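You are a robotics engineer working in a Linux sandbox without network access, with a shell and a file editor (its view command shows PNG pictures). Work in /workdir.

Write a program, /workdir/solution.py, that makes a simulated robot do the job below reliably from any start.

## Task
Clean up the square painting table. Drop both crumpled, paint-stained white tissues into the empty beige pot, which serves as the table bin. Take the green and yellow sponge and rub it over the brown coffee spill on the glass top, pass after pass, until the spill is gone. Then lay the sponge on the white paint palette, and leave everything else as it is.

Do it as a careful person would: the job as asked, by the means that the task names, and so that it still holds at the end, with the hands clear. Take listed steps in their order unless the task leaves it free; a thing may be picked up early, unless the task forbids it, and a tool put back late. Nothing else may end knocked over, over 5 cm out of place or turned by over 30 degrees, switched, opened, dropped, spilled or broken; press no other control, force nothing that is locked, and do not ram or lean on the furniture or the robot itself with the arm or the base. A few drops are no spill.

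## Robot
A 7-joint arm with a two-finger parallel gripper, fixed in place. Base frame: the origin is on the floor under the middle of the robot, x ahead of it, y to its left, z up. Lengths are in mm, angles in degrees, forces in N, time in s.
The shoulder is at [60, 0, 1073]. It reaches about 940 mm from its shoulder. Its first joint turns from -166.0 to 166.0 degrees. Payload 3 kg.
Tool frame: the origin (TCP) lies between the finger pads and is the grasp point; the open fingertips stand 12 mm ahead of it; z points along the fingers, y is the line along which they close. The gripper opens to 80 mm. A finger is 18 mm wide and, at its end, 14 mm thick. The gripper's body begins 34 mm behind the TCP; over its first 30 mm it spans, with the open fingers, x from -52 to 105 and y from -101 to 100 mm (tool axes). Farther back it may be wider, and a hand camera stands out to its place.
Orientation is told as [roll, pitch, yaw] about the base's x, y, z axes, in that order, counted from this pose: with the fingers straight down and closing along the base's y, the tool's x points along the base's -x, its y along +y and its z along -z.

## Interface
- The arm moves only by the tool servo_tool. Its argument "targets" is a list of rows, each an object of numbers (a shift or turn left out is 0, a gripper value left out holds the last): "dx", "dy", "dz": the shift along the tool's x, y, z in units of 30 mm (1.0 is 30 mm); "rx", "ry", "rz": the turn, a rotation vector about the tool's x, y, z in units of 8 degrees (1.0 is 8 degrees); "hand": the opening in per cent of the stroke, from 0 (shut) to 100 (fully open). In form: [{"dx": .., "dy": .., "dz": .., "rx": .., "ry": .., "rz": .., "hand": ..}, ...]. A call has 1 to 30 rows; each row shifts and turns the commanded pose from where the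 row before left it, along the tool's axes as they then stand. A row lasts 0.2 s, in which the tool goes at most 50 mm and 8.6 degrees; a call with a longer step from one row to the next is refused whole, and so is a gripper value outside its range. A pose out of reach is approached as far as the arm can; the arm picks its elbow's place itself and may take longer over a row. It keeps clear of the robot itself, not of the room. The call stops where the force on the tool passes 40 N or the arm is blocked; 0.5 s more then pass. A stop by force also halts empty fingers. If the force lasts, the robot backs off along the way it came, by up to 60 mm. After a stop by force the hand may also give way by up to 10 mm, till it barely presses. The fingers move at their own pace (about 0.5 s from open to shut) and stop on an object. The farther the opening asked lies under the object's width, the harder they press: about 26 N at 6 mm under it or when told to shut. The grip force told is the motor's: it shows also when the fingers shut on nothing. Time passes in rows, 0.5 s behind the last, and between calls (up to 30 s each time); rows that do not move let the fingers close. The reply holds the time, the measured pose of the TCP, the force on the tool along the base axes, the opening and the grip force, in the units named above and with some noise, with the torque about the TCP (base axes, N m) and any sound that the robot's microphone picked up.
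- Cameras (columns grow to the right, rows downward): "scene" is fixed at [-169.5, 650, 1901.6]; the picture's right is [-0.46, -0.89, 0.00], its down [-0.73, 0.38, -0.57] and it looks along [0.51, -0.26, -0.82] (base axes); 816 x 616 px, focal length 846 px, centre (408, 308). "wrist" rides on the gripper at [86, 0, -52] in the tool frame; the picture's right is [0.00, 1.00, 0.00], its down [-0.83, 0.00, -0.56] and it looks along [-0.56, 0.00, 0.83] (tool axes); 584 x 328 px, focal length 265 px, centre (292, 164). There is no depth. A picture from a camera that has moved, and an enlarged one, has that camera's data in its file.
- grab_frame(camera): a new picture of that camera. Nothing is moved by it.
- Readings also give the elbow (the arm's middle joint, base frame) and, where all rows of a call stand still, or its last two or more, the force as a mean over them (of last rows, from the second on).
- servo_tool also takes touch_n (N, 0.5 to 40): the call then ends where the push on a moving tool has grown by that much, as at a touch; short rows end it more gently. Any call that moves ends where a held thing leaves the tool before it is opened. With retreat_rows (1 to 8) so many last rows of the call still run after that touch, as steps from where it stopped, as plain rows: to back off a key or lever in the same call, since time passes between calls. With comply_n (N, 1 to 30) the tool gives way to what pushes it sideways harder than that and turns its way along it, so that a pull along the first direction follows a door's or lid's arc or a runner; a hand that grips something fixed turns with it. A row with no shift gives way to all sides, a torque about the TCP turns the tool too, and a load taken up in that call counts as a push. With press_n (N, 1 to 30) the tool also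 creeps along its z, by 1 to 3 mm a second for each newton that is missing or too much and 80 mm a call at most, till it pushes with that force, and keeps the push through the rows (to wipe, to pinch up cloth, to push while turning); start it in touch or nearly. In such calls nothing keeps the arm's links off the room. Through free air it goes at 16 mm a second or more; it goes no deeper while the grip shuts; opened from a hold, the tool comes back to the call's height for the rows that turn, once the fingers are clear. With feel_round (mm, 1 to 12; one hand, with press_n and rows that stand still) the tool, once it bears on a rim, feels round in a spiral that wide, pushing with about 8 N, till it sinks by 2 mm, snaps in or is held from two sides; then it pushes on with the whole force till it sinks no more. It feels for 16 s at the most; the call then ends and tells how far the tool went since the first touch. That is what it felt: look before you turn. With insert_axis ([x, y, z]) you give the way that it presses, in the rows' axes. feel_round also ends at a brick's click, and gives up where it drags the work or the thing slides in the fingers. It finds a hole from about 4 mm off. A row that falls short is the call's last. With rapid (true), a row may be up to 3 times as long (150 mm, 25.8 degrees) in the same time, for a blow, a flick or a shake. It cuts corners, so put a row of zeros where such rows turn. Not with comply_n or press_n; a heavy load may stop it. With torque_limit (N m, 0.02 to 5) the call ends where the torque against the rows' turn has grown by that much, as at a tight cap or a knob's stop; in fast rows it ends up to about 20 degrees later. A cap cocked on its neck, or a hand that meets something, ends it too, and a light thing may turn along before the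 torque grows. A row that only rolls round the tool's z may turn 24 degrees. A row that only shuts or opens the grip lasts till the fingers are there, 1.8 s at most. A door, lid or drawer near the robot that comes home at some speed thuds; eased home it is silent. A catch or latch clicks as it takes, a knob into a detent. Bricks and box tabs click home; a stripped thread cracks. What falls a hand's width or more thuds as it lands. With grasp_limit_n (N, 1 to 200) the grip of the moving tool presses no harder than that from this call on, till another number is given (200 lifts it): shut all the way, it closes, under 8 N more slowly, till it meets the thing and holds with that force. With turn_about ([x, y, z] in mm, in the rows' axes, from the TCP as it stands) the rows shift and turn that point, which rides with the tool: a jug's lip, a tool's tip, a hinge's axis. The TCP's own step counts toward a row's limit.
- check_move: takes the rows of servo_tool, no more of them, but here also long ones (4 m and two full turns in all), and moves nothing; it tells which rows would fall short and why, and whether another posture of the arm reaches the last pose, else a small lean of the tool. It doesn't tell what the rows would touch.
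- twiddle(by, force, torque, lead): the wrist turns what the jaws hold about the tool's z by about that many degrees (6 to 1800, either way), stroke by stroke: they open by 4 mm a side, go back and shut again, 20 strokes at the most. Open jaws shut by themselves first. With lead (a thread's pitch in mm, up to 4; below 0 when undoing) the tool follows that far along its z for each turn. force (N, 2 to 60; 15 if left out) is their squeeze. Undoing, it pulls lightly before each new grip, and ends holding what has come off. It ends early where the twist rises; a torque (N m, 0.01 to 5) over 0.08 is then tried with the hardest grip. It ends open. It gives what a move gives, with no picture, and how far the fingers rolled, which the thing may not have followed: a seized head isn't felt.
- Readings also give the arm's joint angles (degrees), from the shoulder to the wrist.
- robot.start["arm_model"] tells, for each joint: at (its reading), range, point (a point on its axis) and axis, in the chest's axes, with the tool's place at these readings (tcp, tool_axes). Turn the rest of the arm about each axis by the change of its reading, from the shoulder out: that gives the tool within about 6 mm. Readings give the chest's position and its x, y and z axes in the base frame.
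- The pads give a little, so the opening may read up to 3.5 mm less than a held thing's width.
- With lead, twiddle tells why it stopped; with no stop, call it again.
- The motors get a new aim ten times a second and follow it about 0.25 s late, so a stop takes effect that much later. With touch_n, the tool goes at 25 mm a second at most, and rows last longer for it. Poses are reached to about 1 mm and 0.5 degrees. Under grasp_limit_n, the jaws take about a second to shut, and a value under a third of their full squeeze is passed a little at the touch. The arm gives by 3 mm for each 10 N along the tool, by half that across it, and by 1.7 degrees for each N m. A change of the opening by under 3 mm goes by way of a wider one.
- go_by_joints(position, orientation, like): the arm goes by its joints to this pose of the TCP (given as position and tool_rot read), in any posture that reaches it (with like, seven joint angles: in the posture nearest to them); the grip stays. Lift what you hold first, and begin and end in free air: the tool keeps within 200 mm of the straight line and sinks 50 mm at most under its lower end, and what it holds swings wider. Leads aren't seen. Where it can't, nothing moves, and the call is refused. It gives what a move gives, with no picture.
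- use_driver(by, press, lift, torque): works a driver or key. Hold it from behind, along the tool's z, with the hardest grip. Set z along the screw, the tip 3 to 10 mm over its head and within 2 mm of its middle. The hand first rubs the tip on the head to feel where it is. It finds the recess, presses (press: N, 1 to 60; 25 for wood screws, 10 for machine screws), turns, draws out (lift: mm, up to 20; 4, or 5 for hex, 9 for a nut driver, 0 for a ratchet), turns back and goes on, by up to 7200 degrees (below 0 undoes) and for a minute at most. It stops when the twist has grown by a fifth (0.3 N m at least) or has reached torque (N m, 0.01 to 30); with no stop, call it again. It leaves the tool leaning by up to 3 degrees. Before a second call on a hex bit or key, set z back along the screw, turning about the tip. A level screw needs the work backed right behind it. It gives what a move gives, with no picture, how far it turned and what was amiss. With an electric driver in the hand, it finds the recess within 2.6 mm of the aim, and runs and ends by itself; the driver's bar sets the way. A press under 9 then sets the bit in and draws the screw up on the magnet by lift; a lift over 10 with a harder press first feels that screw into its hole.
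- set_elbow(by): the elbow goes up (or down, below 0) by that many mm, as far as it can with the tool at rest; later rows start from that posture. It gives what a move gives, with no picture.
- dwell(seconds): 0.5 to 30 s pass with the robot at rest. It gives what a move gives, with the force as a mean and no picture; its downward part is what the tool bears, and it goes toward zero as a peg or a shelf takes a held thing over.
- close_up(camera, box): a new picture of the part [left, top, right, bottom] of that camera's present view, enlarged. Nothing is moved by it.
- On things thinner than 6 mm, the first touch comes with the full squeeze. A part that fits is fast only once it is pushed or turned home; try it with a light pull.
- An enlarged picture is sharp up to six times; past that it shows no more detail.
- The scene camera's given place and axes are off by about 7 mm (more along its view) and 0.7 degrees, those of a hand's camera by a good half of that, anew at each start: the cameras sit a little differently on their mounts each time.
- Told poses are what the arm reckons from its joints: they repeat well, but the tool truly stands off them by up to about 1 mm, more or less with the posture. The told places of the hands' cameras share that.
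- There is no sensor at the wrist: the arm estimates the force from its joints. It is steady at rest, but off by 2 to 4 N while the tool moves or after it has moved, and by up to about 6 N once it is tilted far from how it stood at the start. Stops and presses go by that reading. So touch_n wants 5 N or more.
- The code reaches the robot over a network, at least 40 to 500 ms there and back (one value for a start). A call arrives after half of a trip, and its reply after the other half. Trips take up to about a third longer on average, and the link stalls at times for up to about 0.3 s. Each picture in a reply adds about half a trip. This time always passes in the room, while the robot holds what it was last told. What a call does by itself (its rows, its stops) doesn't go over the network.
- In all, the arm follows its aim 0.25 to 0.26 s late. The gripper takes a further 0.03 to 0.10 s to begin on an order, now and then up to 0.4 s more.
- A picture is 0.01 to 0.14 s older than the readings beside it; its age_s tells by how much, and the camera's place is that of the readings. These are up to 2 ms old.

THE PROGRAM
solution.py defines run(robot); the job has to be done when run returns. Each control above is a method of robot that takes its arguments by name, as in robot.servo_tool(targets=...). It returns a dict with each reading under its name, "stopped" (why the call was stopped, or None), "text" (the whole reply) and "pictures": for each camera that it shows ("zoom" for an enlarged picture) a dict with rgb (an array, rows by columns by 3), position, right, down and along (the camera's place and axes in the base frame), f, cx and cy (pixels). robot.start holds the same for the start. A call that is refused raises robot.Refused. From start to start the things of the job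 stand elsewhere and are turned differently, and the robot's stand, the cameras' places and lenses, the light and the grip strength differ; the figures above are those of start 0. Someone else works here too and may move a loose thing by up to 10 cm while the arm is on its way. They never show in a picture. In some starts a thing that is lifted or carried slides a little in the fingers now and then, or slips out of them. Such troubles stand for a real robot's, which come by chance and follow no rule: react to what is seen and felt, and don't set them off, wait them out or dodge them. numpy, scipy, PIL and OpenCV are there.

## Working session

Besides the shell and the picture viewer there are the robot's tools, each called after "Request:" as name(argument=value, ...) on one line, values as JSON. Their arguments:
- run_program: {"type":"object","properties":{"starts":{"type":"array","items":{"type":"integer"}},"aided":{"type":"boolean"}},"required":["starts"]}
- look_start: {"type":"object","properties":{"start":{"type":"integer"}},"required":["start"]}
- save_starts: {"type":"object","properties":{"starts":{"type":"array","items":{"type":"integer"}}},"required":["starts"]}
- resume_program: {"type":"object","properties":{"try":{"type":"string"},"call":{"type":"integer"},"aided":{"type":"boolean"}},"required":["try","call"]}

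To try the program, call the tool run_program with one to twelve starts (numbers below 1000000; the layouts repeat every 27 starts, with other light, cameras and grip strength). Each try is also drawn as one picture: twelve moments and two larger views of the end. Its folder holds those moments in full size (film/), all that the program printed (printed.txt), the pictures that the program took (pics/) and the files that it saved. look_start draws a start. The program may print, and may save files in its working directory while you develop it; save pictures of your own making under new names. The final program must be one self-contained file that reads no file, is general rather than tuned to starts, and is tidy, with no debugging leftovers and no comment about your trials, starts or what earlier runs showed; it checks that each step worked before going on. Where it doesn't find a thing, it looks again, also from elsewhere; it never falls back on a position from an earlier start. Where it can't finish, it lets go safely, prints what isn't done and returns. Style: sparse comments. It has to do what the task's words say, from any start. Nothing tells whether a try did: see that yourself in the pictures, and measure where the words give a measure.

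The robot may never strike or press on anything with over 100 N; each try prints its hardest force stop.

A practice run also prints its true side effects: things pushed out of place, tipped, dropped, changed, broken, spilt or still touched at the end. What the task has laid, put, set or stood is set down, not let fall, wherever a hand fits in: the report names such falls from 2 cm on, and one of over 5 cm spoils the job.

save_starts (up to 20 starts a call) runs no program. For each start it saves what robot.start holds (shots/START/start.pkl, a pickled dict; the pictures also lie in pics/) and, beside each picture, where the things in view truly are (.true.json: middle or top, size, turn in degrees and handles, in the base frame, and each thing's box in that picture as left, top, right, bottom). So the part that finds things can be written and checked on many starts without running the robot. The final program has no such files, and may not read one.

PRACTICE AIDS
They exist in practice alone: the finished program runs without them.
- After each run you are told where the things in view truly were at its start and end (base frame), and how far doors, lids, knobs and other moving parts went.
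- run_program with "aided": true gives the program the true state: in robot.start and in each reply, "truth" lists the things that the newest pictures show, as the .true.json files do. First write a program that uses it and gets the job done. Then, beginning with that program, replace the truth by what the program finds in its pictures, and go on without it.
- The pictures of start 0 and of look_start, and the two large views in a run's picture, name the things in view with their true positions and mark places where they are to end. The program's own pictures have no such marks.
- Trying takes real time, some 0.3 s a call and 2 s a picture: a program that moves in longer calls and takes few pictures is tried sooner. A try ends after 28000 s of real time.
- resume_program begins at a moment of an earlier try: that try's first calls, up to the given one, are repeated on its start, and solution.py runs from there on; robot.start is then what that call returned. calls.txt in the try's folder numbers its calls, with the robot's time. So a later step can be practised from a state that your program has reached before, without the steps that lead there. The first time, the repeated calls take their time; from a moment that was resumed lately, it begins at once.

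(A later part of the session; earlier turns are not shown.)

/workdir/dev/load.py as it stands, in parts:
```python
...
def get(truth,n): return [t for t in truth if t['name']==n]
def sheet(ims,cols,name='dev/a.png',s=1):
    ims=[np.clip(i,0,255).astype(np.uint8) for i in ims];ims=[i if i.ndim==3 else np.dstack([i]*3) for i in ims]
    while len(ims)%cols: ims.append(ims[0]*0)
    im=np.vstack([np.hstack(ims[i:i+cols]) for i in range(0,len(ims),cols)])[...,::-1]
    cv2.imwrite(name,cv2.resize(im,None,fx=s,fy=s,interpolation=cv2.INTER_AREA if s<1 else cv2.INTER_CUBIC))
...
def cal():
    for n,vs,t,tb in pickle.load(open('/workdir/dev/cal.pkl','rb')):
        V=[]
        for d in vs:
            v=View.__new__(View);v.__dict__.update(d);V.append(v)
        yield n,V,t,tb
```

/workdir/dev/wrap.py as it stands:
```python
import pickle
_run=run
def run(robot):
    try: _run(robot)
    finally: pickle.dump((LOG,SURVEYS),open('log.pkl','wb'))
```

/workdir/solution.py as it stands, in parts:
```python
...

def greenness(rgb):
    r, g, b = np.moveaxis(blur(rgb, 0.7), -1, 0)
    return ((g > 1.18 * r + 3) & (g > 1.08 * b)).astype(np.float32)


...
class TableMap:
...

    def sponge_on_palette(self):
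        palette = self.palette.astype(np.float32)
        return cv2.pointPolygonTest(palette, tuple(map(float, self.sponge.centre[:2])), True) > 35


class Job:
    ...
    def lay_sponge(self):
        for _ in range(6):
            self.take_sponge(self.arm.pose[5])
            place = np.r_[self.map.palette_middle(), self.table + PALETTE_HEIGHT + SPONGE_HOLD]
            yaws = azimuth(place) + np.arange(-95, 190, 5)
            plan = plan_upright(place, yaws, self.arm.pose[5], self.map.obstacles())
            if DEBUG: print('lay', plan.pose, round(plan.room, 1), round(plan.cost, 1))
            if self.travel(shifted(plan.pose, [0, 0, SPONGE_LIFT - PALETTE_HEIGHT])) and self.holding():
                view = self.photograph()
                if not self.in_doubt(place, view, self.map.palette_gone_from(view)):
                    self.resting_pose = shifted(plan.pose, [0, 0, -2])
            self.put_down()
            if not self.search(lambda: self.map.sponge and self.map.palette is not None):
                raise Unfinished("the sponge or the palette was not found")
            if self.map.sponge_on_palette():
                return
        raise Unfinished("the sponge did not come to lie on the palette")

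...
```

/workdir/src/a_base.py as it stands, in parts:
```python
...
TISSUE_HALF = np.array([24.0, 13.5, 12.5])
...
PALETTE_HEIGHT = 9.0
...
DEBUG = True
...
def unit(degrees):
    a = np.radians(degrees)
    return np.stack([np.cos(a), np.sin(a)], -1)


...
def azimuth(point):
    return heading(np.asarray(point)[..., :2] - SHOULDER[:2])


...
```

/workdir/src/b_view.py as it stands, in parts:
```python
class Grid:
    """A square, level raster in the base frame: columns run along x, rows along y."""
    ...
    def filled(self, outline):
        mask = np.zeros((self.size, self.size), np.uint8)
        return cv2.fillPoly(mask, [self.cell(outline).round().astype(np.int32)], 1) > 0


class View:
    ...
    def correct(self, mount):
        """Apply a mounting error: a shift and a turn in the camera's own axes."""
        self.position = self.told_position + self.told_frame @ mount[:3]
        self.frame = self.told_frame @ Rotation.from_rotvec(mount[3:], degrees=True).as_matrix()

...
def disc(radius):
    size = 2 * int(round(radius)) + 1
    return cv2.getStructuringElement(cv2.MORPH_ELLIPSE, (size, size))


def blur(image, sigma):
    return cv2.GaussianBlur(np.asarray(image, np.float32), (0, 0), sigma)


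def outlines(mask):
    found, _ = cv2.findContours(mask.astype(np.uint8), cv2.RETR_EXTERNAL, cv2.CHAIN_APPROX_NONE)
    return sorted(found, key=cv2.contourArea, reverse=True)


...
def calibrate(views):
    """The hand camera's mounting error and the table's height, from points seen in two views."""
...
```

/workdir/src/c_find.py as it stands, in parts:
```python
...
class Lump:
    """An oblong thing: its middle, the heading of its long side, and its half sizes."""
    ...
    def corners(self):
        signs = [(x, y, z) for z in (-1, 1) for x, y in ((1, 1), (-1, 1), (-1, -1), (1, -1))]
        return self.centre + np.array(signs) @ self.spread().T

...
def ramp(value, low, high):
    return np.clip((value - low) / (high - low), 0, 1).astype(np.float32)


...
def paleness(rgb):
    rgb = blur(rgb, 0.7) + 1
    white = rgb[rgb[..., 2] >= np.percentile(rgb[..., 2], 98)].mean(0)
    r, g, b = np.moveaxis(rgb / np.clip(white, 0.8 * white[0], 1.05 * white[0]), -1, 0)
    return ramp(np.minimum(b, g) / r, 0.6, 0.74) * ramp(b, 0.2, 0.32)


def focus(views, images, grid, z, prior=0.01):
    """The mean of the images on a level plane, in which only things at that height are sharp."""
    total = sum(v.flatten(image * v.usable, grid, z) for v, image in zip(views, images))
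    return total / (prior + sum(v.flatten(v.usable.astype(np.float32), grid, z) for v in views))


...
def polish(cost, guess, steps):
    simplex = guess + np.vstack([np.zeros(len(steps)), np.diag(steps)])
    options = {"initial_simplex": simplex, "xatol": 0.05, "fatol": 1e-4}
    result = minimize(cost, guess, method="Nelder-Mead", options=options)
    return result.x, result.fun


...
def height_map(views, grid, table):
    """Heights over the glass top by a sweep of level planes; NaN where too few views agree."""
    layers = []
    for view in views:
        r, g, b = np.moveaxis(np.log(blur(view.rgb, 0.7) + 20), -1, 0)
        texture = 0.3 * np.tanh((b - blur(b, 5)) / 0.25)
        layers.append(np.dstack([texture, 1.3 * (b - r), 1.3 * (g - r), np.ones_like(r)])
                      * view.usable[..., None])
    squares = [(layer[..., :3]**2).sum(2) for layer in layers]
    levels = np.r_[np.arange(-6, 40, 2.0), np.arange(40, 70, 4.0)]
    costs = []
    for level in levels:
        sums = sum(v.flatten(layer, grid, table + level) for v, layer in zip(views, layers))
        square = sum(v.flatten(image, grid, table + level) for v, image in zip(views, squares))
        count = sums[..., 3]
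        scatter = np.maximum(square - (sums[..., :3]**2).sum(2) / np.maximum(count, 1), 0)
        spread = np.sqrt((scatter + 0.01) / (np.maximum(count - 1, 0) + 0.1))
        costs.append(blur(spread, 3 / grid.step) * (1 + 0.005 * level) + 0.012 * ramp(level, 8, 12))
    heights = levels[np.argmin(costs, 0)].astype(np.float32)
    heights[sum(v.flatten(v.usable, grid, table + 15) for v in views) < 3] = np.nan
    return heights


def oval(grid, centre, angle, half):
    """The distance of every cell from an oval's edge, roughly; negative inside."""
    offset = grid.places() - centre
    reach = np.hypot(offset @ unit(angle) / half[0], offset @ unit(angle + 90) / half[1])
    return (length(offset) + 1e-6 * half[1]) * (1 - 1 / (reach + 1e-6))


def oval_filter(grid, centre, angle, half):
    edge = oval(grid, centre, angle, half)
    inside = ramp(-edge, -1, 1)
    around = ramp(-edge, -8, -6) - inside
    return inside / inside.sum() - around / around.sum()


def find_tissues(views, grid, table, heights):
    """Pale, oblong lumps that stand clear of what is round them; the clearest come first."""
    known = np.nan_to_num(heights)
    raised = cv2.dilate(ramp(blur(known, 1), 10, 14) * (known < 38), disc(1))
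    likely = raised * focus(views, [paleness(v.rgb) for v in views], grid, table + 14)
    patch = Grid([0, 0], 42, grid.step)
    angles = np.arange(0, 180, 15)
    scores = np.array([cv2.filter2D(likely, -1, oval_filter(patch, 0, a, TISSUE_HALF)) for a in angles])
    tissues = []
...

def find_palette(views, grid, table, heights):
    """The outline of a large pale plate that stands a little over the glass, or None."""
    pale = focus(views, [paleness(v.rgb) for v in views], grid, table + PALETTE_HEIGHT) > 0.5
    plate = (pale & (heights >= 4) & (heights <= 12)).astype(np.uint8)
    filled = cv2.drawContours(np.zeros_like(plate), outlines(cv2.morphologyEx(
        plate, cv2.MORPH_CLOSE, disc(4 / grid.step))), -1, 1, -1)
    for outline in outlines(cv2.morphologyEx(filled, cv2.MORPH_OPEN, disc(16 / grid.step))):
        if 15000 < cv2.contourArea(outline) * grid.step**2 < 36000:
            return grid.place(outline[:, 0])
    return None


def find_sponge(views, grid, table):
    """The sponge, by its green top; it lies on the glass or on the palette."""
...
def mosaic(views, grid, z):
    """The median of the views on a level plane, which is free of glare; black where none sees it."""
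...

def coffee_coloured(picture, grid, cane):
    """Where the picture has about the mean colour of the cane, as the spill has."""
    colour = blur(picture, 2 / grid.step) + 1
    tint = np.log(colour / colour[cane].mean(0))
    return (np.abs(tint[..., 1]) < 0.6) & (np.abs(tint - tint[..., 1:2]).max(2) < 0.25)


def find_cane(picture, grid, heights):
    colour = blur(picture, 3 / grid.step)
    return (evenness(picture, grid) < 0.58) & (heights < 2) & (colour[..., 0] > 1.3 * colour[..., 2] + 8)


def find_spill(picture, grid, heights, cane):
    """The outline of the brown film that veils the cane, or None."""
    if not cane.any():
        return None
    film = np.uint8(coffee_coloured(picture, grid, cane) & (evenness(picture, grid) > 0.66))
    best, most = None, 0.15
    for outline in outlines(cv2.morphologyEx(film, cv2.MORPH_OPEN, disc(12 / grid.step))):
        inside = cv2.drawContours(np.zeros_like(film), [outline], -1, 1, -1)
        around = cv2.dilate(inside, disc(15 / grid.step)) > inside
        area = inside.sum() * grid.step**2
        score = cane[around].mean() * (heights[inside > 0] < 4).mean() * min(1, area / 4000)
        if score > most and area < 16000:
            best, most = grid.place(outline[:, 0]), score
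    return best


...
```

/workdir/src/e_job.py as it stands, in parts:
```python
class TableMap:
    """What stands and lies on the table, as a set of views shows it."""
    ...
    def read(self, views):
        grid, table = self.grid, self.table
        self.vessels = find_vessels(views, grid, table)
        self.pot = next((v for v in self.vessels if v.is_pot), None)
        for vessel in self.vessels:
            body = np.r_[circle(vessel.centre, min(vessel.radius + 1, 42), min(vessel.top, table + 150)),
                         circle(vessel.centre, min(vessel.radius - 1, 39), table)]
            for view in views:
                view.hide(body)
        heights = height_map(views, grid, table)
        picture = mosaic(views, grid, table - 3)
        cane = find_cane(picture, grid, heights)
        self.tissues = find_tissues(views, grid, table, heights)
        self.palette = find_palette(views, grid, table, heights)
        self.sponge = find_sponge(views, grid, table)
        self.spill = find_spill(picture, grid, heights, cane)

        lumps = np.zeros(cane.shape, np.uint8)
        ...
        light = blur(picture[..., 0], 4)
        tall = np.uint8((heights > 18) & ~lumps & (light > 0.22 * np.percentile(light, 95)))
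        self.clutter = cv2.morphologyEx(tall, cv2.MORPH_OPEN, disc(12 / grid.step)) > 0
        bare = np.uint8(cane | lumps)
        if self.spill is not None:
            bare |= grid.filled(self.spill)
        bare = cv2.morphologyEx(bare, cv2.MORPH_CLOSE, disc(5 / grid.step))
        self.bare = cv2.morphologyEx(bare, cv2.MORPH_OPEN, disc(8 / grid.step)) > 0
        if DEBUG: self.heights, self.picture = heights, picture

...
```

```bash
    cv2.drawContours(im,cv2.findContours(np.uint8(M.bare),cv2.RETR_LIST,1)[0],-1,(0,255,0));cv2.drawContours(im,outlines(M.clutter),-1,(255,0,0))
    yaw=plan_wiping_yaw(M.spill,M.bare,M.obstacles(M.sponge));print(' yaw',yaw,M.sponge.centre)
    sw=cv2.convexHull(np.ascontiguousarray(in_room(HELD_SPONGE,strokes(M.spill,yaw,z)).reshape(-1,3)[:,:2]))[:,0]
    cv2.polylines(im,[G.cell(sw).astype(np.int32)],True,(0,255,255))
    for t in M.tissues:
        p=plan_pinch(t,M.obstacles(t));print(' ',p.pose,round(p.room,1),round(p.cost,1),axes(p.pose).T@(t.centre-p.pose[:3]))
        if p.cost>28 and length(t.centre[:2]-M.pot.centre)<130:
            e=plan_pinch(t,M.obstacles(t,M.pot));print('  easier',e.pose,e.room,e.cost)
            pl=plan_parking(M.pot,e,M.bare,M.obstacles(M.pot))
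            if pl is not None:
                print('  ',pl-M.pot.centre,plan_rim_grip(M.pot,pl-M.pot.centre,M.obstacles(M.pot)))
                cv2.circle(im,G.cell(pl).astype(int),27,(255,255,0))
    ims+=[im[::-1]]
sheet(ims[:6],3)
E
time python3 dev/t13.py; cat src/*.py dev/wrap.py > solution.py
```

```text
005_start0
   cand [533.3 462.3] [122.5  23.7  12.3] 0.78 22.0 0
   cand [520.1 507.2] [132.2  26.8  11.5] 0.71 24.0 0
   cand [233.  420.9] [40.2 25.1 14.4] 0.58 32.0 0
   cand [747.  341.8] [89.4 22.8  8. ] 0.59 38.0 0
 yaw 185.13574436026107 [384.82 350.83 766.91]
  [532.73 458.3  768.06  13.76  26.08  62.24] 14.8 6.1 [-1.05  1.34  5.93]
  [506.81 499.95 768.82  28.27  -8.55 -18.87] 4.3 27.7 [-6.21 11.    9.95]
005_start14
   cand [583.3 411.2] [118.5  23.8  12.2] 0.78 22.0 0
   cand [709.3 505.1] [61.7 21.9 11.5] 0.72 24.0 0
   cand [288.9 372.5] [99.2 23.1 13.6] 0.65 32.0 0
 yaw 189.73072920895515 [452.73 303.91 766.66]
  [582.48 406.62 767.88  11.63  27.27  67.69] 14.6 6.3 [-1.61  1.    6.33]
  [704.18 506.94 774.33   2.     8.94 155.41] -1.1 64.9 [ 5.79  1.3  10.91]
  easier [711.55 502.85 774.69   0.06  13.89 149.36] 9.045509338378906 19.49819282842101
  parking [(15.0, array([81.32, 81.32])), (30.6, array([70.71, 70.71])), (115.0, array([50. , 86.6])), (120.0, array([57.5 , 99.59])), (120.8, array([42.5 , 73.61])), (142.1, array([60.1, 60.1]))]
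   [70.71 70.71] Plan(pose=array([743.92, 387.89, 844.76,  29.85,   2.96,   5.66]), gap=26.0, room=17.952974319458008, cost=16.319808821179244)
005_start15
   cand [583.2 462.1] [122.9  23.3  12.2] 0.7 22.0 0
   cand [283.2 412.7] [56.  25.7 13. ] 0.62 30.0 0
   cand [570.1 506.6] [131.8  27.4  11.7] 0.68 22.0 0
   cand [797.3 339. ] [88.3 22.   8.3] 0.6 36.0 0
 yaw 185.9855815437943 [434.36 350.59 766.39]
  [583.61 458.34 767.4   13.51  26.49  63.29] 14.2 6.2 [-0.48  2.07  5.47]
  [281.45 412.28 767.72   8.45  -3.02 143.78] 21.0 3.7 [ 0.43 -1.12  5.01]
  [558.32 498.61 769.59  29.64  -5.26 -15.46] 4.4 27.5 [-4.49 10.38 10.91]
005_start16
   cand [582.8 411.7] [119.4  24.9  13.2] 0.77 22.0 0
   cand [693.2 419.3] [75.7 21.5 11.5] 0.72 24.0 0
   cand [282.7 369.2] [55.8 24.2 16.1] 0.64 31.200012 0
 yaw -2.0190431493731893 [434.62 298.33 766.95]
  [579.88 409.32 768.09  14.63  25.9   60.65] 14.5 6.2 [-0.71 -1.34  5.75]
  [685.46 408.67 772.77   7.06   5.98 -14.94] 2.9 34.5 [-3.75 10.92 11.25]
  easier [695.63 417.35 767.67  -4.22  23.51  99.89] 25.05878448486328 2.3191900854564502
  parking [(6.4, array([-22. ,  82.1])), (7.1, array([-25.88,  96.59])), (8.0, array([-18.12,  67.61])), (8.1, array([ 0., 85.])), (8.1, array([-29.76, 111.08])), (9.3, array([  0., 100.]))]
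   [-22.   82.1] Plan(pose=array([796.5 , 391.19, 845.15,  17.88,  13.81, 217.68]), gap=26.0, room=29.004804611206055, cost=1.5199949478169665)
005_start19
   cand [ 410.4 -582.8] [33.2 23.5 12.6] 0.75 22.0 0
   cand [ 455.7 -570.3] [42.2 27.8 11.8] 0.66 22.0 0
   cand [ 361.7 -272. ] [ 6.6 23.8 11.1] 0.58 32.0 0
   cand [ 827.8 -307.9] [135.3  26.1  13.2] 0.47 30.0 22.0
   cand [ 695.  -311.3] [99.7 24.7  8.7] 0.6 28.0 0
   cand [ 475.6 -316.3] [-2.6 20.5  9.6] 0.55 26.0 0
 yaw 99.81602876054606 [ 279.53 -438.74  766.1 ]
  [ 408.2  -580.87  767.32   26.03  -14.23  -28.37] 14.6 6.0 [-0.17 -0.6   5.52]
  [ 446.63 -558.83  770.17   -3.63  -30.2  -103.89] 4.8 27.8 [-3.73 10.91 11.74]
  [ 695.23 -311.38  767.94    7.16    0.12  -80.4 ] 27.3 1.1 [ 0.22 -0.9   5.26]
  [ 476.95 -318.16  766.71  -10.58    0.07   -2.69] 27.4 0.7 [0.68 1.84 4.29]
005_start9
   cand [583.9 359.5] [119.2  23.6  13. ] 0.82 22.0 0
   cand [701.3 391.9] [74.8 21.5 12. ] 0.76 24.0 0
   cand [282.7 319.5] [55.3 25.6 15. ] 0.6 30.0 4.0
   cand [307.2 775.8] [42.7 22.8 14. ] 0.5 26.0 20.0
   cand [298.5 274.5] [109.4  23.5  13.9] 0.48 26.800018 22.0
   cand [285.  545.7] [ 0.4 26.   8.8] 0.52 24.0 0
 yaw 189.36891592681914 [435.58 247.89 766.45]
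  [581.66 357.02 767.65  14.17  26.    61.14] 14.7 6.0 [-0.48 -0.77  5.69]
  [700.38 396.41 768.12  -0.65  -3.89 130.33] -1.1 55.8 [3.81 1.9  5.45]
  easier [705.93 391.8  767.26 -13.13  21.72 121.15] 22.089340209960938 3.564214569135466
  parking [(7.6, array([-29.76, 111.08])), (13.9, array([-25.88,  96.59])), (59.0, array([  0., 100.])), (102.1, array([-22. ,  82.1])), (185.3, array([ 0., 85.])), (233.1, array([-18.12,  67.61]))]
   [-29.76 111.08] Plan(pose=array([766.14, 348.62, 844.72,   7.28,  -2.77, 159.15]), gap=26.0, room=15.20569896697998, cost=4.803603978536863)
  [288.1  321.33 767.5    2.69  -1.95 107.43] 16.6 4.4 [-0.06  5.88  4.36]
  [284.91 546.3  766.32  -0.04   0.02 180.47] 51.8 0.0 [0.14 0.57 3.38]
real	1m10.952s
user	1m19.675s
sys	0m2.916s
```

View /workdir/dev/a.png

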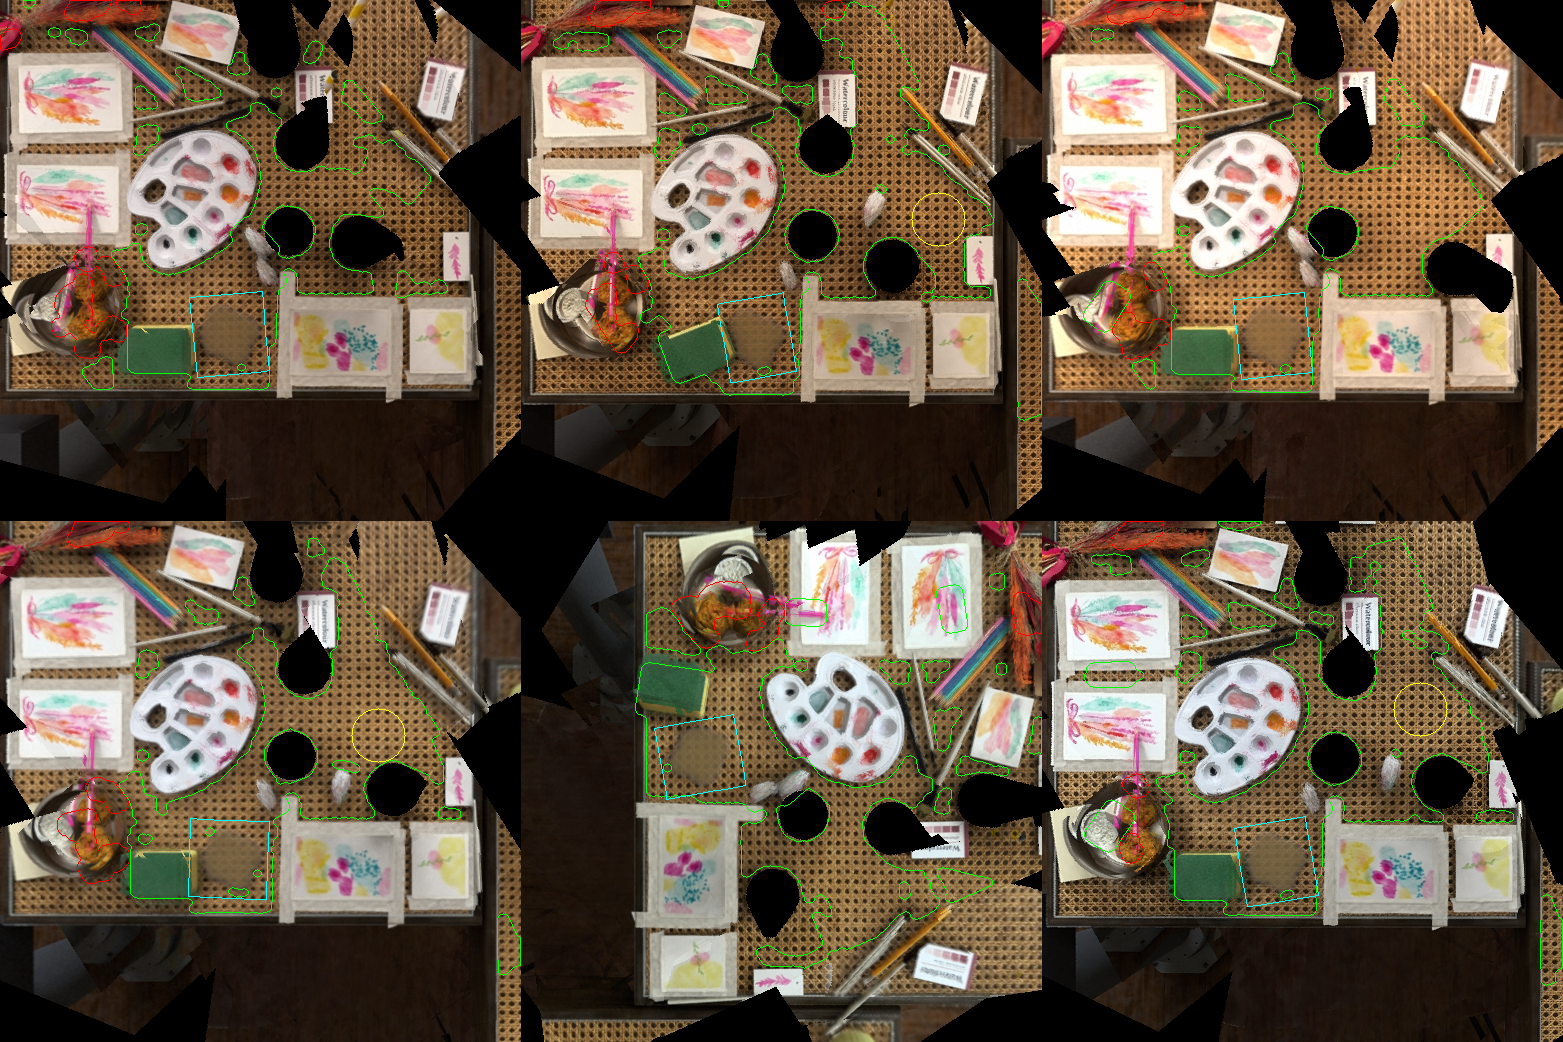

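```bash
cd /workdir && cat >> dev/load.py <<'E'
def sub(f,a,b):
    f=glob.glob(f'/workdir/src/{f}_*.py')[0]
    s=open(f).read();assert s.count(a)==1,(f,a,s.count(a));open(f,'w').write(s.replace(a,b))
def logged(run):
    LOG,S=pickle.load(open(f'/workdir/runs/{run}/log.pkl','rb'))
    V=[View(l[1],l[0],l[2]) for l in LOG]
    m,z=calibrate(V[:15]);[v.correct(m) for v in V]
    mid=S[0][2]
    return V,LOG,S,Grid(mid+70*unit(azimuth(mid)),390,1.5),z
E
python3 - <<'E'
exec(open('/workdir/dev/load.py').read())
sub('c','''    """Heights over the glass top by a sweep of level planes; NaN where too few views agree."""''','''    """Heights over the glass by a sweep of level planes, NaN where too few views see the place,
    and by how much each height fits the views better than lying flat would."""''')
sub('c','''< 3] = np.nan
    return heights
''','''< 3] = np.nan
    return heights, 1 - np.min(costs, 0) / np.array(costs)[levels <= 10].min(0)
''')
s=open('/workdir/src/c_find.py').read()
a,b=s.index('def find_tissues'),s.index('def find_palette')
s=s[:a]+'''def find_tissues(views, grid, table, heights, relief, level):
    """Pale, oblong lumps that stand clear of level ground round them; the clearest come first."""
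    known = np.nan_to_num(heights)
    raised = cv2.dilate(ramp(blur(known, 1), 10, 14) * (known < 38), disc(1))
    likely = raised * focus(views, [paleness(v.rgb) for v in views], grid, table + 14)
    patch = Grid([0, 0], 54, grid.step)
    angles = np.arange(0, 180, 15)
    scores = np.array([cv2.filter2D(likely, -1, oval_filter(patch, 0, a, TISSUE_HALF)) for a in angles])
    layers = [np.float32(layer) for layer in (likely, known, relief, level, ~np.isnan(heights))]
    tissues = []
    while scores.max() > 0.4:
        turn, row, column = np.unravel_index(scores.argmax(), scores.shape)
        place = grid.place([column, row])
        near, near_heights, near_relief, near_level, seen = (
            cv2.getRectSubPix(layer, (patch.size,) * 2, (float(column), float(row))) for layer in layers)

        def misfit(q):
            odd_size = np.sum((np.log(np.abs(q[3:]) / TISSUE_HALF[:2]))**2)
            return 0.5 * odd_size - (near * oval_filter(patch, q[:2], q[2], q[3:])).sum()

        fit, cost = polish(misfit, np.r_[0, 0, angles[turn], TISSUE_HALF[:2]], [2, 2, 8, 2, 2])
        scores[:, oval(grid, place, angles[turn], TISSUE_HALF) < 11] = 0
        edge = oval(patch, fit[:2], fit[2], fit[3:])
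        inside, around = edge < 0, (edge > 12) & (edge < 26)
        top = np.percentile(near_heights[inside], 85)
        open_ground = near_level[around].sum() / (seen[around].sum() + 1)
        if DEBUG and -cost > 0.45: print('   cand', (place + fit[:2]).round(1), fit[2:].round(1), '%.2f top %d relief %.2f open %.2f' % (-cost, top, near_relief[inside].mean(), open_ground))
        if -cost > 0.5 and 15 < top < 36 and near_relief[inside].mean() > 0.2 and open_ground > 0.4:
            ground = PALETTE_HEIGHT if top > 28 else 0
            centre = np.r_[place + fit[:2], table + ground + TISSUE_HALF[2]]
            tissues.append(Lump(centre, fit[2], np.r_[fit[3:], TISSUE_HALF[2]]))
    return tissues


'''+s[b:]
open('/workdir/src/c_find.py','w').write(s)
sub('c','''def coffee_coloured(picture, grid, cane):
    """Where the picture has about the mean colour of the cane, as the spill has."""
    colour = blur(picture, 2 / grid.step) + 1''','''def coffee_coloured(picture, grid, cane, smoothing=2):
    """Where the picture has about the mean colour of the cane, as the spill has."""
    colour = blur(picture, smoothing / grid.step) + 1''')
sub('c','''    if not cane.any():
        return None
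''','')
s=open('/workdir/src/e_job.py').read()
a,b=s.index('        heights = height_map('),s.index('        if DEBUG: self.heights')
s=s[:a]+'''        heights, relief = height_map(views, grid, table)
        picture = mosaic(views, grid, table - 3)
        cane = find_cane(picture, grid, heights)
        if not cane.any():
            return
        glass = coffee_coloured(picture, grid, cane, 5) & (heights < 4)
        level = glass | ((paleness(picture) > 0.5) & (heights <= 10))
        self.tissues = find_tissues(views, grid, table, heights, relief, level)
        self.palette = find_palette(views, grid, table, heights)
        self.sponge = find_sponge(views, grid, table)
        self.spill = find_spill(picture, grid, heights, cane)

        lumps = np.zeros(cane.shape, np.uint8)
        for lump in filter(None, [*self.tissues, self.sponge]):
            lumps |= grid.filled(lump.corners()[:4])
        lumps = cv2.dilate(lumps, disc(10 / grid.step)) > 0
        bare = cv2.morphologyEx(np.uint8(glass | lumps), cv2.MORPH_CLOSE, disc(3 / grid.step))
        self.bare = cv2.morphologyEx(bare, cv2.MORPH_OPEN, disc(8 / grid.step)) > 0
        lit = blur(picture[..., 0], 4) > 0.4 * picture[cane][:, 0].mean()
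        tall = cv2.morphologyEx(np.uint8((heights > 18) & lit & ~lumps), cv2.MORPH_OPEN, disc(12 / grid.step))
        # Shiny things, such as a bowl, show no height of their own, only that of what is in them.
        self.clutter = (cv2.dilate(tall, disc(30 / grid.step)) > 0) & ~level & ~lumps
'''+s[b:]
open('/workdir/src/e_job.py','w').write(s)
E
cat > dev/t14.py <<'E'
exec(open('dev/load.py').read())
from multiprocessing import Pool
import io,contextlib
def work(a):
    n,V,G,z=a;o=io.StringIO()
    with contextlib.redirect_stdout(o): M=TableMap(G,z,V)
    im=np.ascontiguousarray(M.picture.astype(np.uint8))
    cv2.drawContours(im,cv2.findContours(np.uint8(M.bare),cv2.RETR_LIST,1)[0],-1,(0,255,0));cv2.drawContours(im,outlines(M.clutter),-1,(255,0,0))
    return n+f' {len(M.tissues)}\n'+o.getvalue(),im[::-1]
jobs=[]
cv2.setNumThreads(0)
for n,V,truth,z in cal():
    c=np.array(get(truth,'ribbed glass')[0]['centre'][:2]);c=c-60*unit(azimuth(c));jobs.append((n,V,Grid(c,390,1.5),z))
for r in ('006_start0','006_start15'):
    V,L,S,G,z=logged(r)
    jobs+=[(r,V[a:b],G,z) for a,b,_ in S]
R=Pool(4).map(work,jobs)
print(''.join(r[0] for r in R));sheet([R[i][1] for i in (1,4,8)],3)
E
nproc; time python3 dev/t14.py
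```

```text
2
005_start0 0
   cand [533.3 462.3] [122.5  23.7  12.3] 0.78 top 22 relief 0.19 open 0.79
   cand [520.1 507.2] [132.2  26.8  11.5] 0.71 top 24 relief 0.14 open 0.56
   cand [233.  420.9] [40.2 25.1 14.4] 0.58 top 34 relief 0.40 open 0.06
   cand [747.  341.8] [89.4 22.8  8. ] 0.59 top 38 relief 0.08 open 0.94
005_start14 0
   cand [583.3 411.2] [118.5  23.8  12.2] 0.78 top 22 relief 0.19 open 0.95
   cand [709.3 505.1] [61.7 21.9 11.5] 0.72 top 24 relief 0.15 open 0.81
   cand [288.9 372.5] [99.2 23.1 13.6] 0.65 top 34 relief 0.40 open 0.08
005_start15 0
   cand [583.2 462.1] [122.9  23.3  12.2] 0.70 top 22 relief 0.19 open 0.79
   cand [283.2 412.7] [56.  25.7 13. ] 0.62 top 32 relief 0.46 open 0.00
   cand [570.1 506.6] [131.8  27.4  11.7] 0.68 top 22 relief 0.12 open 0.55
   cand [797.3 339. ] [88.3 22.   8.3] 0.60 top 36 relief 0.10 open 0.92
005_start16 0
   cand [582.8 411.7] [119.4  24.9  13.2] 0.77 top 22 relief 0.19 open 0.94
   cand [693.2 419.3] [75.7 21.5 11.5] 0.72 top 24 relief 0.18 open 0.73
   cand [282.7 369.2] [55.8 24.2 16.1] 0.64 top 32 relief 0.36 open 0.07
   cand [298.  325.2] [112.4  23.8  13.6] 0.46 top 32 relief 0.27 open 0.02
005_start19 2
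   cand [ 410.4 -582.8] [33.2 23.5 12.6] 0.75 top 22 relief 0.21 open 0.82
   cand [ 455.7 -570.3] [42.2 27.8 11.8] 0.66 top 22 relief 0.14 open 0.58
   cand [ 361.7 -272. ] [ 6.6 23.8 11.1] 0.58 top 34 relief 0.25 open 0.08
   cand [ 827.8 -307.9] [135.3  26.1  13.2] 0.47 top 32 relief 0.40 open 0.21
   cand [ 695.  -311.3] [99.7 24.7  8.7] 0.60 top 28 relief 0.06 open 0.89
   cand [ 475.6 -316.3] [-2.6 20.5  9.6] 0.55 top 30 relief 0.41 open 0.69
005_start2 0
   cand [ 704.4 -119. ] [78.  23.3 12.3] 0.70 top 22 relief 0.18 open 0.80
   cand [726.5 -78. ] [86.3 26.9 11.7] 0.71 top 24 relief 0.15 open 0.57
   cand [436.1  17.2] [91.4 19.6 11.7] 0.49 top 30 relief 0.46 open 0.04
   cand [ 771.6 -354.7] [45.5 21.6  8. ] 0.57 top 36 relief 0.09 open 0.93
005_start7 2
   cand [583.7 362.3] [122.   23.2  12.2] 0.76 top 22 relief 0.21 open 0.82
   cand [570.7 407.4] [133.1  27.1  11.5] 0.68 top 22 relief 0.14 open 0.59
   cand [274.  312.6] [100.6  25.1  13.8] 0.52 top 30 relief 0.25 open 0.04
   cand [316.3 421.5] [78.1 21.7  9.6] 0.50 top 24 relief 0.24 open 0.61
   cand [306.8 781.8] [59.6 24.9 14.1] 0.46 top 28 relief 0.46 open 0.22
005_start9 0
   cand [583.9 359.5] [119.2  23.6  13. ] 0.82 top 22 relief 0.17 open 0.94
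   cand [701.3 391.9] [74.8 21.5 12. ] 0.76 top 24 relief 0.17 open 0.79
   cand [282.7 319.5] [55.3 25.6 15. ] 0.60 top 32 relief 0.27 open 0.20
   cand [307.2 775.8] [42.7 22.8 14. ] 0.50 top 34 relief 0.45 open 0.09
   cand [298.5 274.5] [109.4  23.5  13.9] 0.48 top 30 relief 0.24 open 0.10
   cand [285.  545.7] [ 0.4 26.   8.8] 0.52 top 28 relief 0.10 open 0.95
006_start0 1
   cand [533.2 461.7] [122.2  23.8  12.5] 0.73 top 22 relief 0.22 open 0.73
   cand [519.7 506.7] [131.7  26.7  12. ] 0.68 top 24 relief 0.18 open 0.54
   cand [230.5 408.1] [137.2  22.8  13.7] 0.49 top 34 relief 0.29 open 0.09
006_start0 0
   cand [518.4 504.6] [135.9  27.7  11.1] 0.69 top 24 relief 0.16 open 0.70
   cand [256.6 873.4] [42.6 26.  12.2] 0.45 top 36 relief 0.46 open 0.14
006_start15 1
   cand [583.2 461.8] [122.3  23.2  12.5] 0.69 top 22 relief 0.23 open 0.70
   cand [569.7 506.8] [131.4  26.8  11.9] 0.69 top 24 relief 0.17 open 0.48
   cand [281.2 403.2] [134.6  23.4  12.8] 0.48 top 34 relief 0.36 open 0.01
006_start15 0
   cand [596.4 471.2] [130.  22.  13.] 0.71 top 22 relief 0.13 open 0.94

real	1m0.843s
user	1m43.787s
sys	0m2.031s
```

View /workdir/dev/a.png

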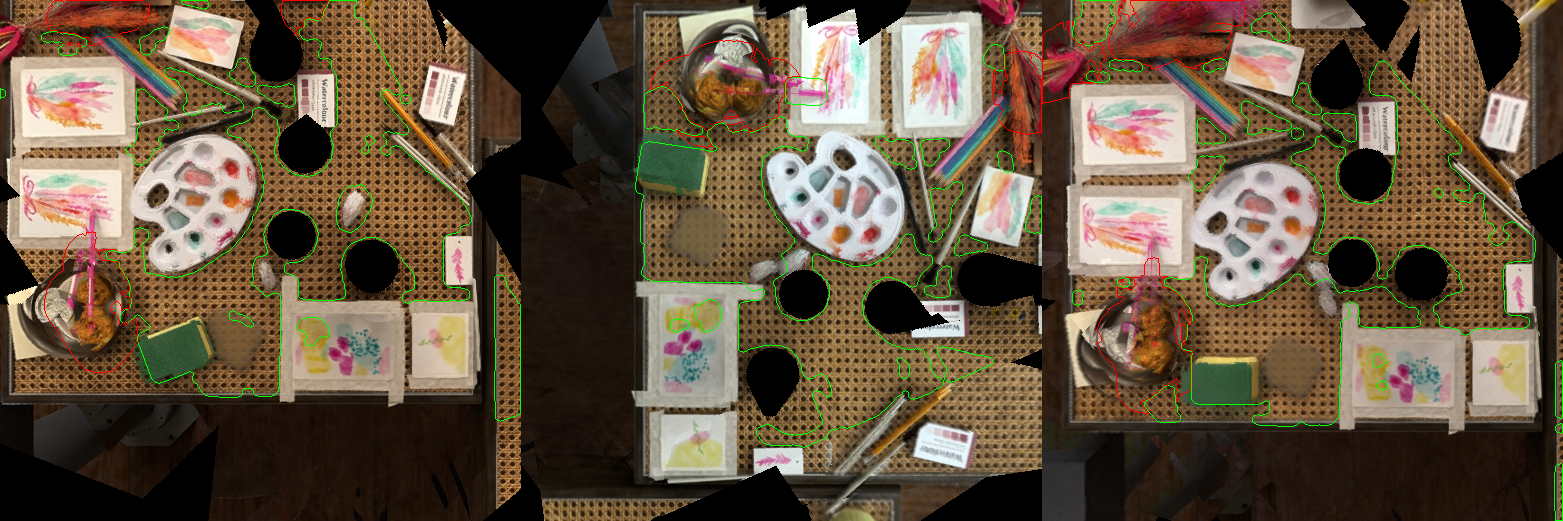

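```bash
cd /workdir && python3 - <<'E'
exec(open('/workdir/dev/load.py').read())
sub('c','''    """Heights over the glass by a sweep of level planes, NaN where too few views see the place,
    and by how much each height fits the views better than lying flat would."""''','''    """Heights over the glass top by a sweep of level planes; NaN where too few views see the place."""''')
sub('c','''    return heights, 1 - np.min(costs, 0) / np.array(costs)[levels <= 10].min(0)
''','''    return heights
''')
sub('c','heights, relief, level):','heights, level, palette):')
sub('c','(likely, known, relief, level,','(likely, known, level,')
sub('c','near_heights, near_relief, near_level','near_heights, near_level')
s=open('/workdir/src/c_find.py').read()
a,b=s.index('        inside, around = edge < 0'),s.index('            centre = np.r_[place + fit[:2]')
s=s[:a]+'''        top = np.percentile(near_heights[edge < 0], 85)
        around = (edge > 12) & (edge < 26)
        open_ground = near_level[around].sum() / (seen[around].sum() + 1)
        on_palette = palette is not None and depth_in(palette, place) > -10 and top > 27
        ground = min(top - 23, PALETTE_HEIGHT) if on_palette else 0
        if DEBUG and -cost > 0.48 and open_ground > 0.22: print('   cand', (place + fit[:2]).round(1), fit[2:].round(1), '%.2f top %d open %.2f' % (-cost, top, open_ground))
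        if -cost > 0.54 and min(fit[3:]) > 10 and 15 < top - ground < 27.5 and open_ground > 0.3:
'''+s[b:]
open('/workdir/src/c_find.py','w').write(s)
sub('b','def greenness(','''def depth_in(outline, point):
    """How far the point lies inside the outline; negative outside."""
    return cv2.pointPolygonTest(np.float32(outline), (float(point[0]), float(point[1])), True)


def greenness(''')
sub('e','heights, relief = height_map','heights = height_map')
sub('e','''        self.tissues = find_tissues(views, grid, table, heights, relief, level)
        self.palette = find_palette(views, grid, table, heights)
''','''        self.palette = find_palette(views, grid, table, heights)
        self.tissues = find_tissues(views, grid, table, heights, level, self.palette)
''')
sub('e','''
    def sponge_on_palette(self):
        palette = self.palette.astype(np.float32)
        return cv2.pointPolygonTest(palette, tuple(map(float, self.sponge.centre[:2])), True) > 35
''','')
sub('e','if self.map.sponge_on_palette():','if depth_in(self.map.palette, self.map.sponge.centre) > 45:')
E
cat src/*.py dev/wrap.py > solution.py
```

```text
(no output)
```

Request:
run_program(starts=[1,9])

```text
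start 1: the program ran to its end; ended at 373 s after 201 calls; force stops 0; side effects: none; picture: runs/009_start1/film.png
truly, at the start (base frame, mm): crumpled tissue middle [573.0, 403.0, 762.0]; brush pot middle [757.0, 384.0, 800.0], turned 13.0 degrees; crumpled tissue middle [583.0, 361.0, 763.0]; sponge middle [435.0, 250.0, 766.0]; used palette middle [475.0, 467.0, 754.0], turned -90.0 degrees; magenta pencil middle [333.0, 390.0, 780.0], turned 97.0 degrees; lentil doughnut middle [334.0, 341.0, 766.0]; lentil doughnut middle [336.0, 290.0, 767.0]; ribbed glass middle [620.0, 422.0, 821.0], turned -90.0 degrees; steel bowl middle [317.0, 315.0, 766.0], turned -90.0 degrees; chutney cup middle [286.0, 319.0, 771.0], turned -90.0 degrees; striped paper straw middle [655.0, 555.0, 852.0], turned -90.0 degrees; top tape on the unfinished painting middle [373.0, 471.0, 751.0], turned -90.0 degrees; right tape on the unfinished painting middle [286.0, 414.0, 750.0], turned 0.0 degrees; flared glass middle [640.0, 553.0, 824.0], turned -90.0 degrees; bottom tape on the garden painting middle [615.0, 267.0, 751.0], turned -92.0 degrees
truly, at the end (base frame, mm): crumpled tissue middle [763.0, 401.0, 768.0]; brush pot middle [757.0, 384.0, 800.0], turned 13.0 degrees; crumpled tissue middle [742.0, 374.0, 767.0]; sponge middle [478.0, 477.0, 775.0]; used palette middle [475.0, 468.0, 754.0], turned -90.0 degrees; striped paper straw middle [655.0, 555.0, 852.0], turned -90.0 degrees; flared glass middle [640.0, 553.0, 824.0], turned -90.0 degrees; rinse jar middle [598.0, 691.0, 798.0], turned -70.0 degrees; size sixteen flat brush middle [522.0, 645.0, 754.0], turned -27.0 degrees; fineliner pen middle [503.0, 583.0, 755.0], turned -169.0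 degrees; size one fine brush middle [471.0, 601.0, 753.0], turned 11.0 degrees; pen cap middle [453.0, 567.0, 755.0], turned -168.0 degrees; colour test card middle [490.0, 718.0, 750.0], turned -104.0 degrees; coloured pencil middle [400.0, 674.0, 754.0], turned -42.0 degrees; coloured pencil middle [393.0, 658.0, 754.0], turned -42.0 degrees; coloured pencil middle [393.0, 669.0, 754.0], turned -42.0 degrees
   cand [585.  360.6] [123.7  23.8  13. ] 0.70 top 22 open 0.69
   cand [570.5 406.7] [130.3  27.5  12.2] 0.69 top 24 open 0.50
   cand [239.2 334.2] [102.8  21.5  12.4] 0.48 top 34 open 0.29
survey 46 [(759.0, 385.0, 40), (642.0, 554.0, 54), (600.0, 691.0, 54), (622.0, 422.0, 37)] (array([435.6, 249.9, 767.7]), 0) True True
pinch [583.  357.3 768.6  13.4  26.   62.7] 15.2 5.9 [-1.2 -0.3  5.8]
  ring [759. 385.] 0.91
  tissue shown 0.67
  down [-0.1 -0.1  0.2  0.2  0.1 -0.2] [ 0.6 -1.9 -0.3] [  54.   42.  -18.  111.   93.   21. -106.] None
  lifted 8.7
  pot again 0.51 [0. 0.]
  down [ 0.2  0.8  0.2 -0.  -0.1 -0.4] [-0.3  0.  -1. ] [ 38.  62. -17.  52.  17.  65. -10.] None
  pot change 0.35
   cand [571.2 403.6] [138.3  28.   11.6] 0.74 top 24 open 0.68
survey 148 [(759.0, 385.0, 40), (622.0, 422.0, 37), (642.0, 554.0, 54), (600.0, 691.0, 54)] (array([435.6, 250.6, 767.7]), 180) True True
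pinch [559.3 394.8 771.2  29.1  -3.5 -13.6] 6.2 23.6 [-4.7 10.8 11.4]
  ring [759. 385.] 0.9
  tissue shown 0.56
  down [ 0.1  0.2  0.1 -0.   0.1  0. ] [-0.8 -0.4 -1.1] [ 60.  42. -23. 114. -46.  10. 103.] None
  lifted 5.3
  pot again 0.62 [ 0.  -1.5]
  down [-0.   0.1 -0.   0.1  0.2  0.5] [-1.   0.   0.3] [28. 60.  2. 54. -2. 64. 13.] None
  pot change 0.55
survey 249 [(759.0, 385.0, 40), (622.0, 422.0, 37), (642.0, 554.0, 54), (600.0, 691.0, 54)] (array([435.6, 249.9, 767.7]), 180) True True
wipe [527.5 263.6] 56 -27
sponge [435.6 249.9 775.7   0.    0.    0. ] 44.8 0.3
  sponge shown 1.0
  down [-0.6 -0.1 -0.4 -0.2 -0.1  0.2] [-1.3  0.  -1. ] [ 67.  25. -27. 143.  38.  18.   6.] None
  lifted 27.3
  down [ 0.1  0.3  1.5 -0.1 -0.  -0. ] [-0.8  0.6  3.9] [ 41.  27.  -9. 134.  12.  20.  47.] None
  rubbed [ 1.1  1.  -2.2  0.2  0.2 -0. ] [1.3 2.1 6. ] 26.3 None
  traces 0 0
lay [477.4 475.3 784.7   0.    0.  -26.3] 13.5 3.6
  palette 4425 0.84
  down [ 0.6  1.8  2.2 -0.1  0.3  0.1] [-0.9 -0.7  3.7] [ 54.  40.  -6. 107.   7.  34.  70.] None
   cand [415.5 499.8] [53.8 22.9 11.7] 0.66 top 26 open 0.52
   cand [448.9 527.7] [31.8 27.1 12.2] 0.55 top 36 open 0.52
   cand [419.1 457.6] [150.9  19.1   9.2] 0.60 top 18 open 0.55
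survey 373 [(759.0, 385.0, 40), (622.0, 422.0, 37), (600.0, 691.0, 54), (642.0, 554.0, 54)] (array([479.1, 477.1, 776.7]), 153) False True

start 9: the program ran to its end; ended at 509 s after 290 calls; force stops 0; side effects: none; picture: runs/009_start9/film.png
truly, at the start (base frame, mm): crumpled tissue middle [700.0, 401.0, 762.0]; brush pot middle [779.0, 385.0, 800.0], turned 178.0 degrees; crumpled tissue middle [583.0, 361.0, 763.0]; sponge middle [435.0, 250.0, 766.0]; used palette middle [475.0, 467.0, 754.0], turned -90.0 degrees; lentil doughnut middle [336.0, 290.0, 767.0]
truly, at the end (base frame, mm): crumpled tissue middle [769.0, 399.0, 774.0]; brush pot middle [781.0, 384.0, 800.0], turned 174.0 degrees; sponge middle [476.0, 472.0, 775.0]; used palette middle [475.0, 467.0, 754.0], turned -90.0 degrees; striped paper straw middle [655.0, 555.0, 852.0], turned -90.0 degrees; flared glass middle [640.0, 553.0, 824.0], turned -90.0 degrees; rinse jar middle [598.0, 691.0, 798.0], turned -70.0 degrees; fineliner pen middle [503.0, 583.0, 755.0], turned -169.0 degrees; size sixteen flat brush middle [522.0, 645.0, 754.0], turned -27.0 degrees; size one fine brush middle [471.0, 601.0, 753.0], turned 11.0 degrees; pen cap middle [453.0, 567.0, 755.0], turned -168.0 degrees; colour test card middle [490.0, 718.0, 750.0], turned -104.0 degrees; coloured pencil middle [393.0, 658.0, 754.0], turned -42.0 degrees; coloured pencil middle [400.0, 674.0, 754.0], turned -42.0 degrees; coloured pencil middle [393.0, 669.0, 754.0], turned -42.0 degrees; coloured pencil middle [400.0, 685.0, 753.0], turned -42.0 degrees
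.7, 150.2]), gap=26.0, room=32.08063507080078, cost=0.3612996823434509)
  pot again 0.54 [0. 0.]
  down [-0.5  0.   0.2  0.2  0.   0.1] [ 0.2 -0.5  0.6] [  22.   58.    9.   62.  -15.   57. -116.] None
  rim 4.5
  rim 4.5 [-0.4 -0.8 -3.2]
  down [-0.5 -0.6  0.2  0.   0.2  0. ] [-0.3 -1.1 -1.5] [  26.   63.   10.   54.  -15.   61. -113.] None
   cand [701.5 391.8] [69.6 21.8 11.7] 0.71 top 24 open 0.73
survey 233 [(766.0, 435.0, 40), (621.0, 420.0, 37), (599.0, 688.0, 54), (641.0, 551.0, 54)] (array([435.2, 248.4, 767.3]), 180) True True
pinch [699.8 383.1 769.3  -2.9  33.1  94.9] 8.8 14.0 [-4.1 -2.5  9.2]
  ring [766. 435.] 0.97
  tissue shown 0.72
  down [ 0.4  0.6 -0.3  0.1 -0.1 -0.1] [-0.3 -1.   0.7] [ 10.  58.  21.  83.  25.  34. -95.] None
  lifted 4.5
  pot again 0.45 [0. 0.]
  down [-0.8 -0.   0.2 -0.1  0.2  0.1] [-0.6 -0.1  1.1] [  30.   63.    7.   54.  -23.   53. -120.] None
  pot change 0.63
survey 322 [(766.0, 435.0, 40), (599.0, 688.0, 54), (621.0, 420.0, 37), (641.0, 551.0, 54)] (array([436. , 248.4, 767.3]), 180) True True
pot [ 13.9 -51.2] Plan(pose=array([745.9, 403.2, 845.5,   4.2,  -2.7, 147.7]), gap=26.0, room=32.08401107788086, cost=0.3325026814952935)
  pot again 0.57 [0. 0.]
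  down [-0.1 -0.5 -0.3 -0.2  0.2  0.3] [ 0.  -1.6  1.4] [  25.   63.   11.   53.  -16.   63. -111.] None
  rim 4.5
  rim 4.5 [-0.5 -0.3 -3.8]
  down [ 0.4  0.4 -0.1 -0.   0.1 -0.2] [-0.4 -1.2 -1.8] [  22.   59.    9.   61.  -14.   58. -114.] None
survey 392 [(782.0, 383.0, 40), (621.0, 420.0, 37), (599.0, 688.0, 54), (641.0, 551.0, 54)] (array([436. , 248.4, 767.3]), 180) True True
wipe [532.7 265.7] 49 201
sponge [436.  248.4 775.3   0.    0.  180. ] 46.1 0.2
  sponge shown 1.0
  down [-0.6 -0.2 -0.3  0.1 -0.2 -0.1] [ 0.8 -1.3  1.3] [  30.   22.    2.  145.   -5.   14. -143.] None
  lifted 25.8
  down [ 0.9 -0.5  1.9  0.1  0.2  0.3] [-0.1  0.1  4.1] [  25.   32.    6.  124.   -8.   24. -164.] None
  rubbed [ 1.1 -0.7 -0.6  0.2  0.1  0.3] [ 1.8 -3.8  6. ] 25.8 None
  traces 0 0
lay [476.6 472.1 784.3   0.    0.  203.6] 13.5 3.7
  palette 3725 0.76
  down [0.9 0.1 2.6 0.  0.  0. ] [-1.9  0.6  5.6] [  32.   41.   17.  107.  -20.   35. -142.] None
   cand [492.1 530.9] [170.3  24.5  14.4] 0.65 top 34 open 0.58
   cand [416.7 497.8] [48.  23.3 12.4] 0.62 top 26 open 0.58
   cand [446.7 515. ] [36.1 22.3 13.7] 0.53 top 30 open 0.43
survey 508 [(782.0, 383.0, 40), (621.0, 420.0, 37), (599.0, 688.0, 54), (641.0, 551.0, 54)] (array([477.4, 470.1, 776.3]), 23) False True
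```

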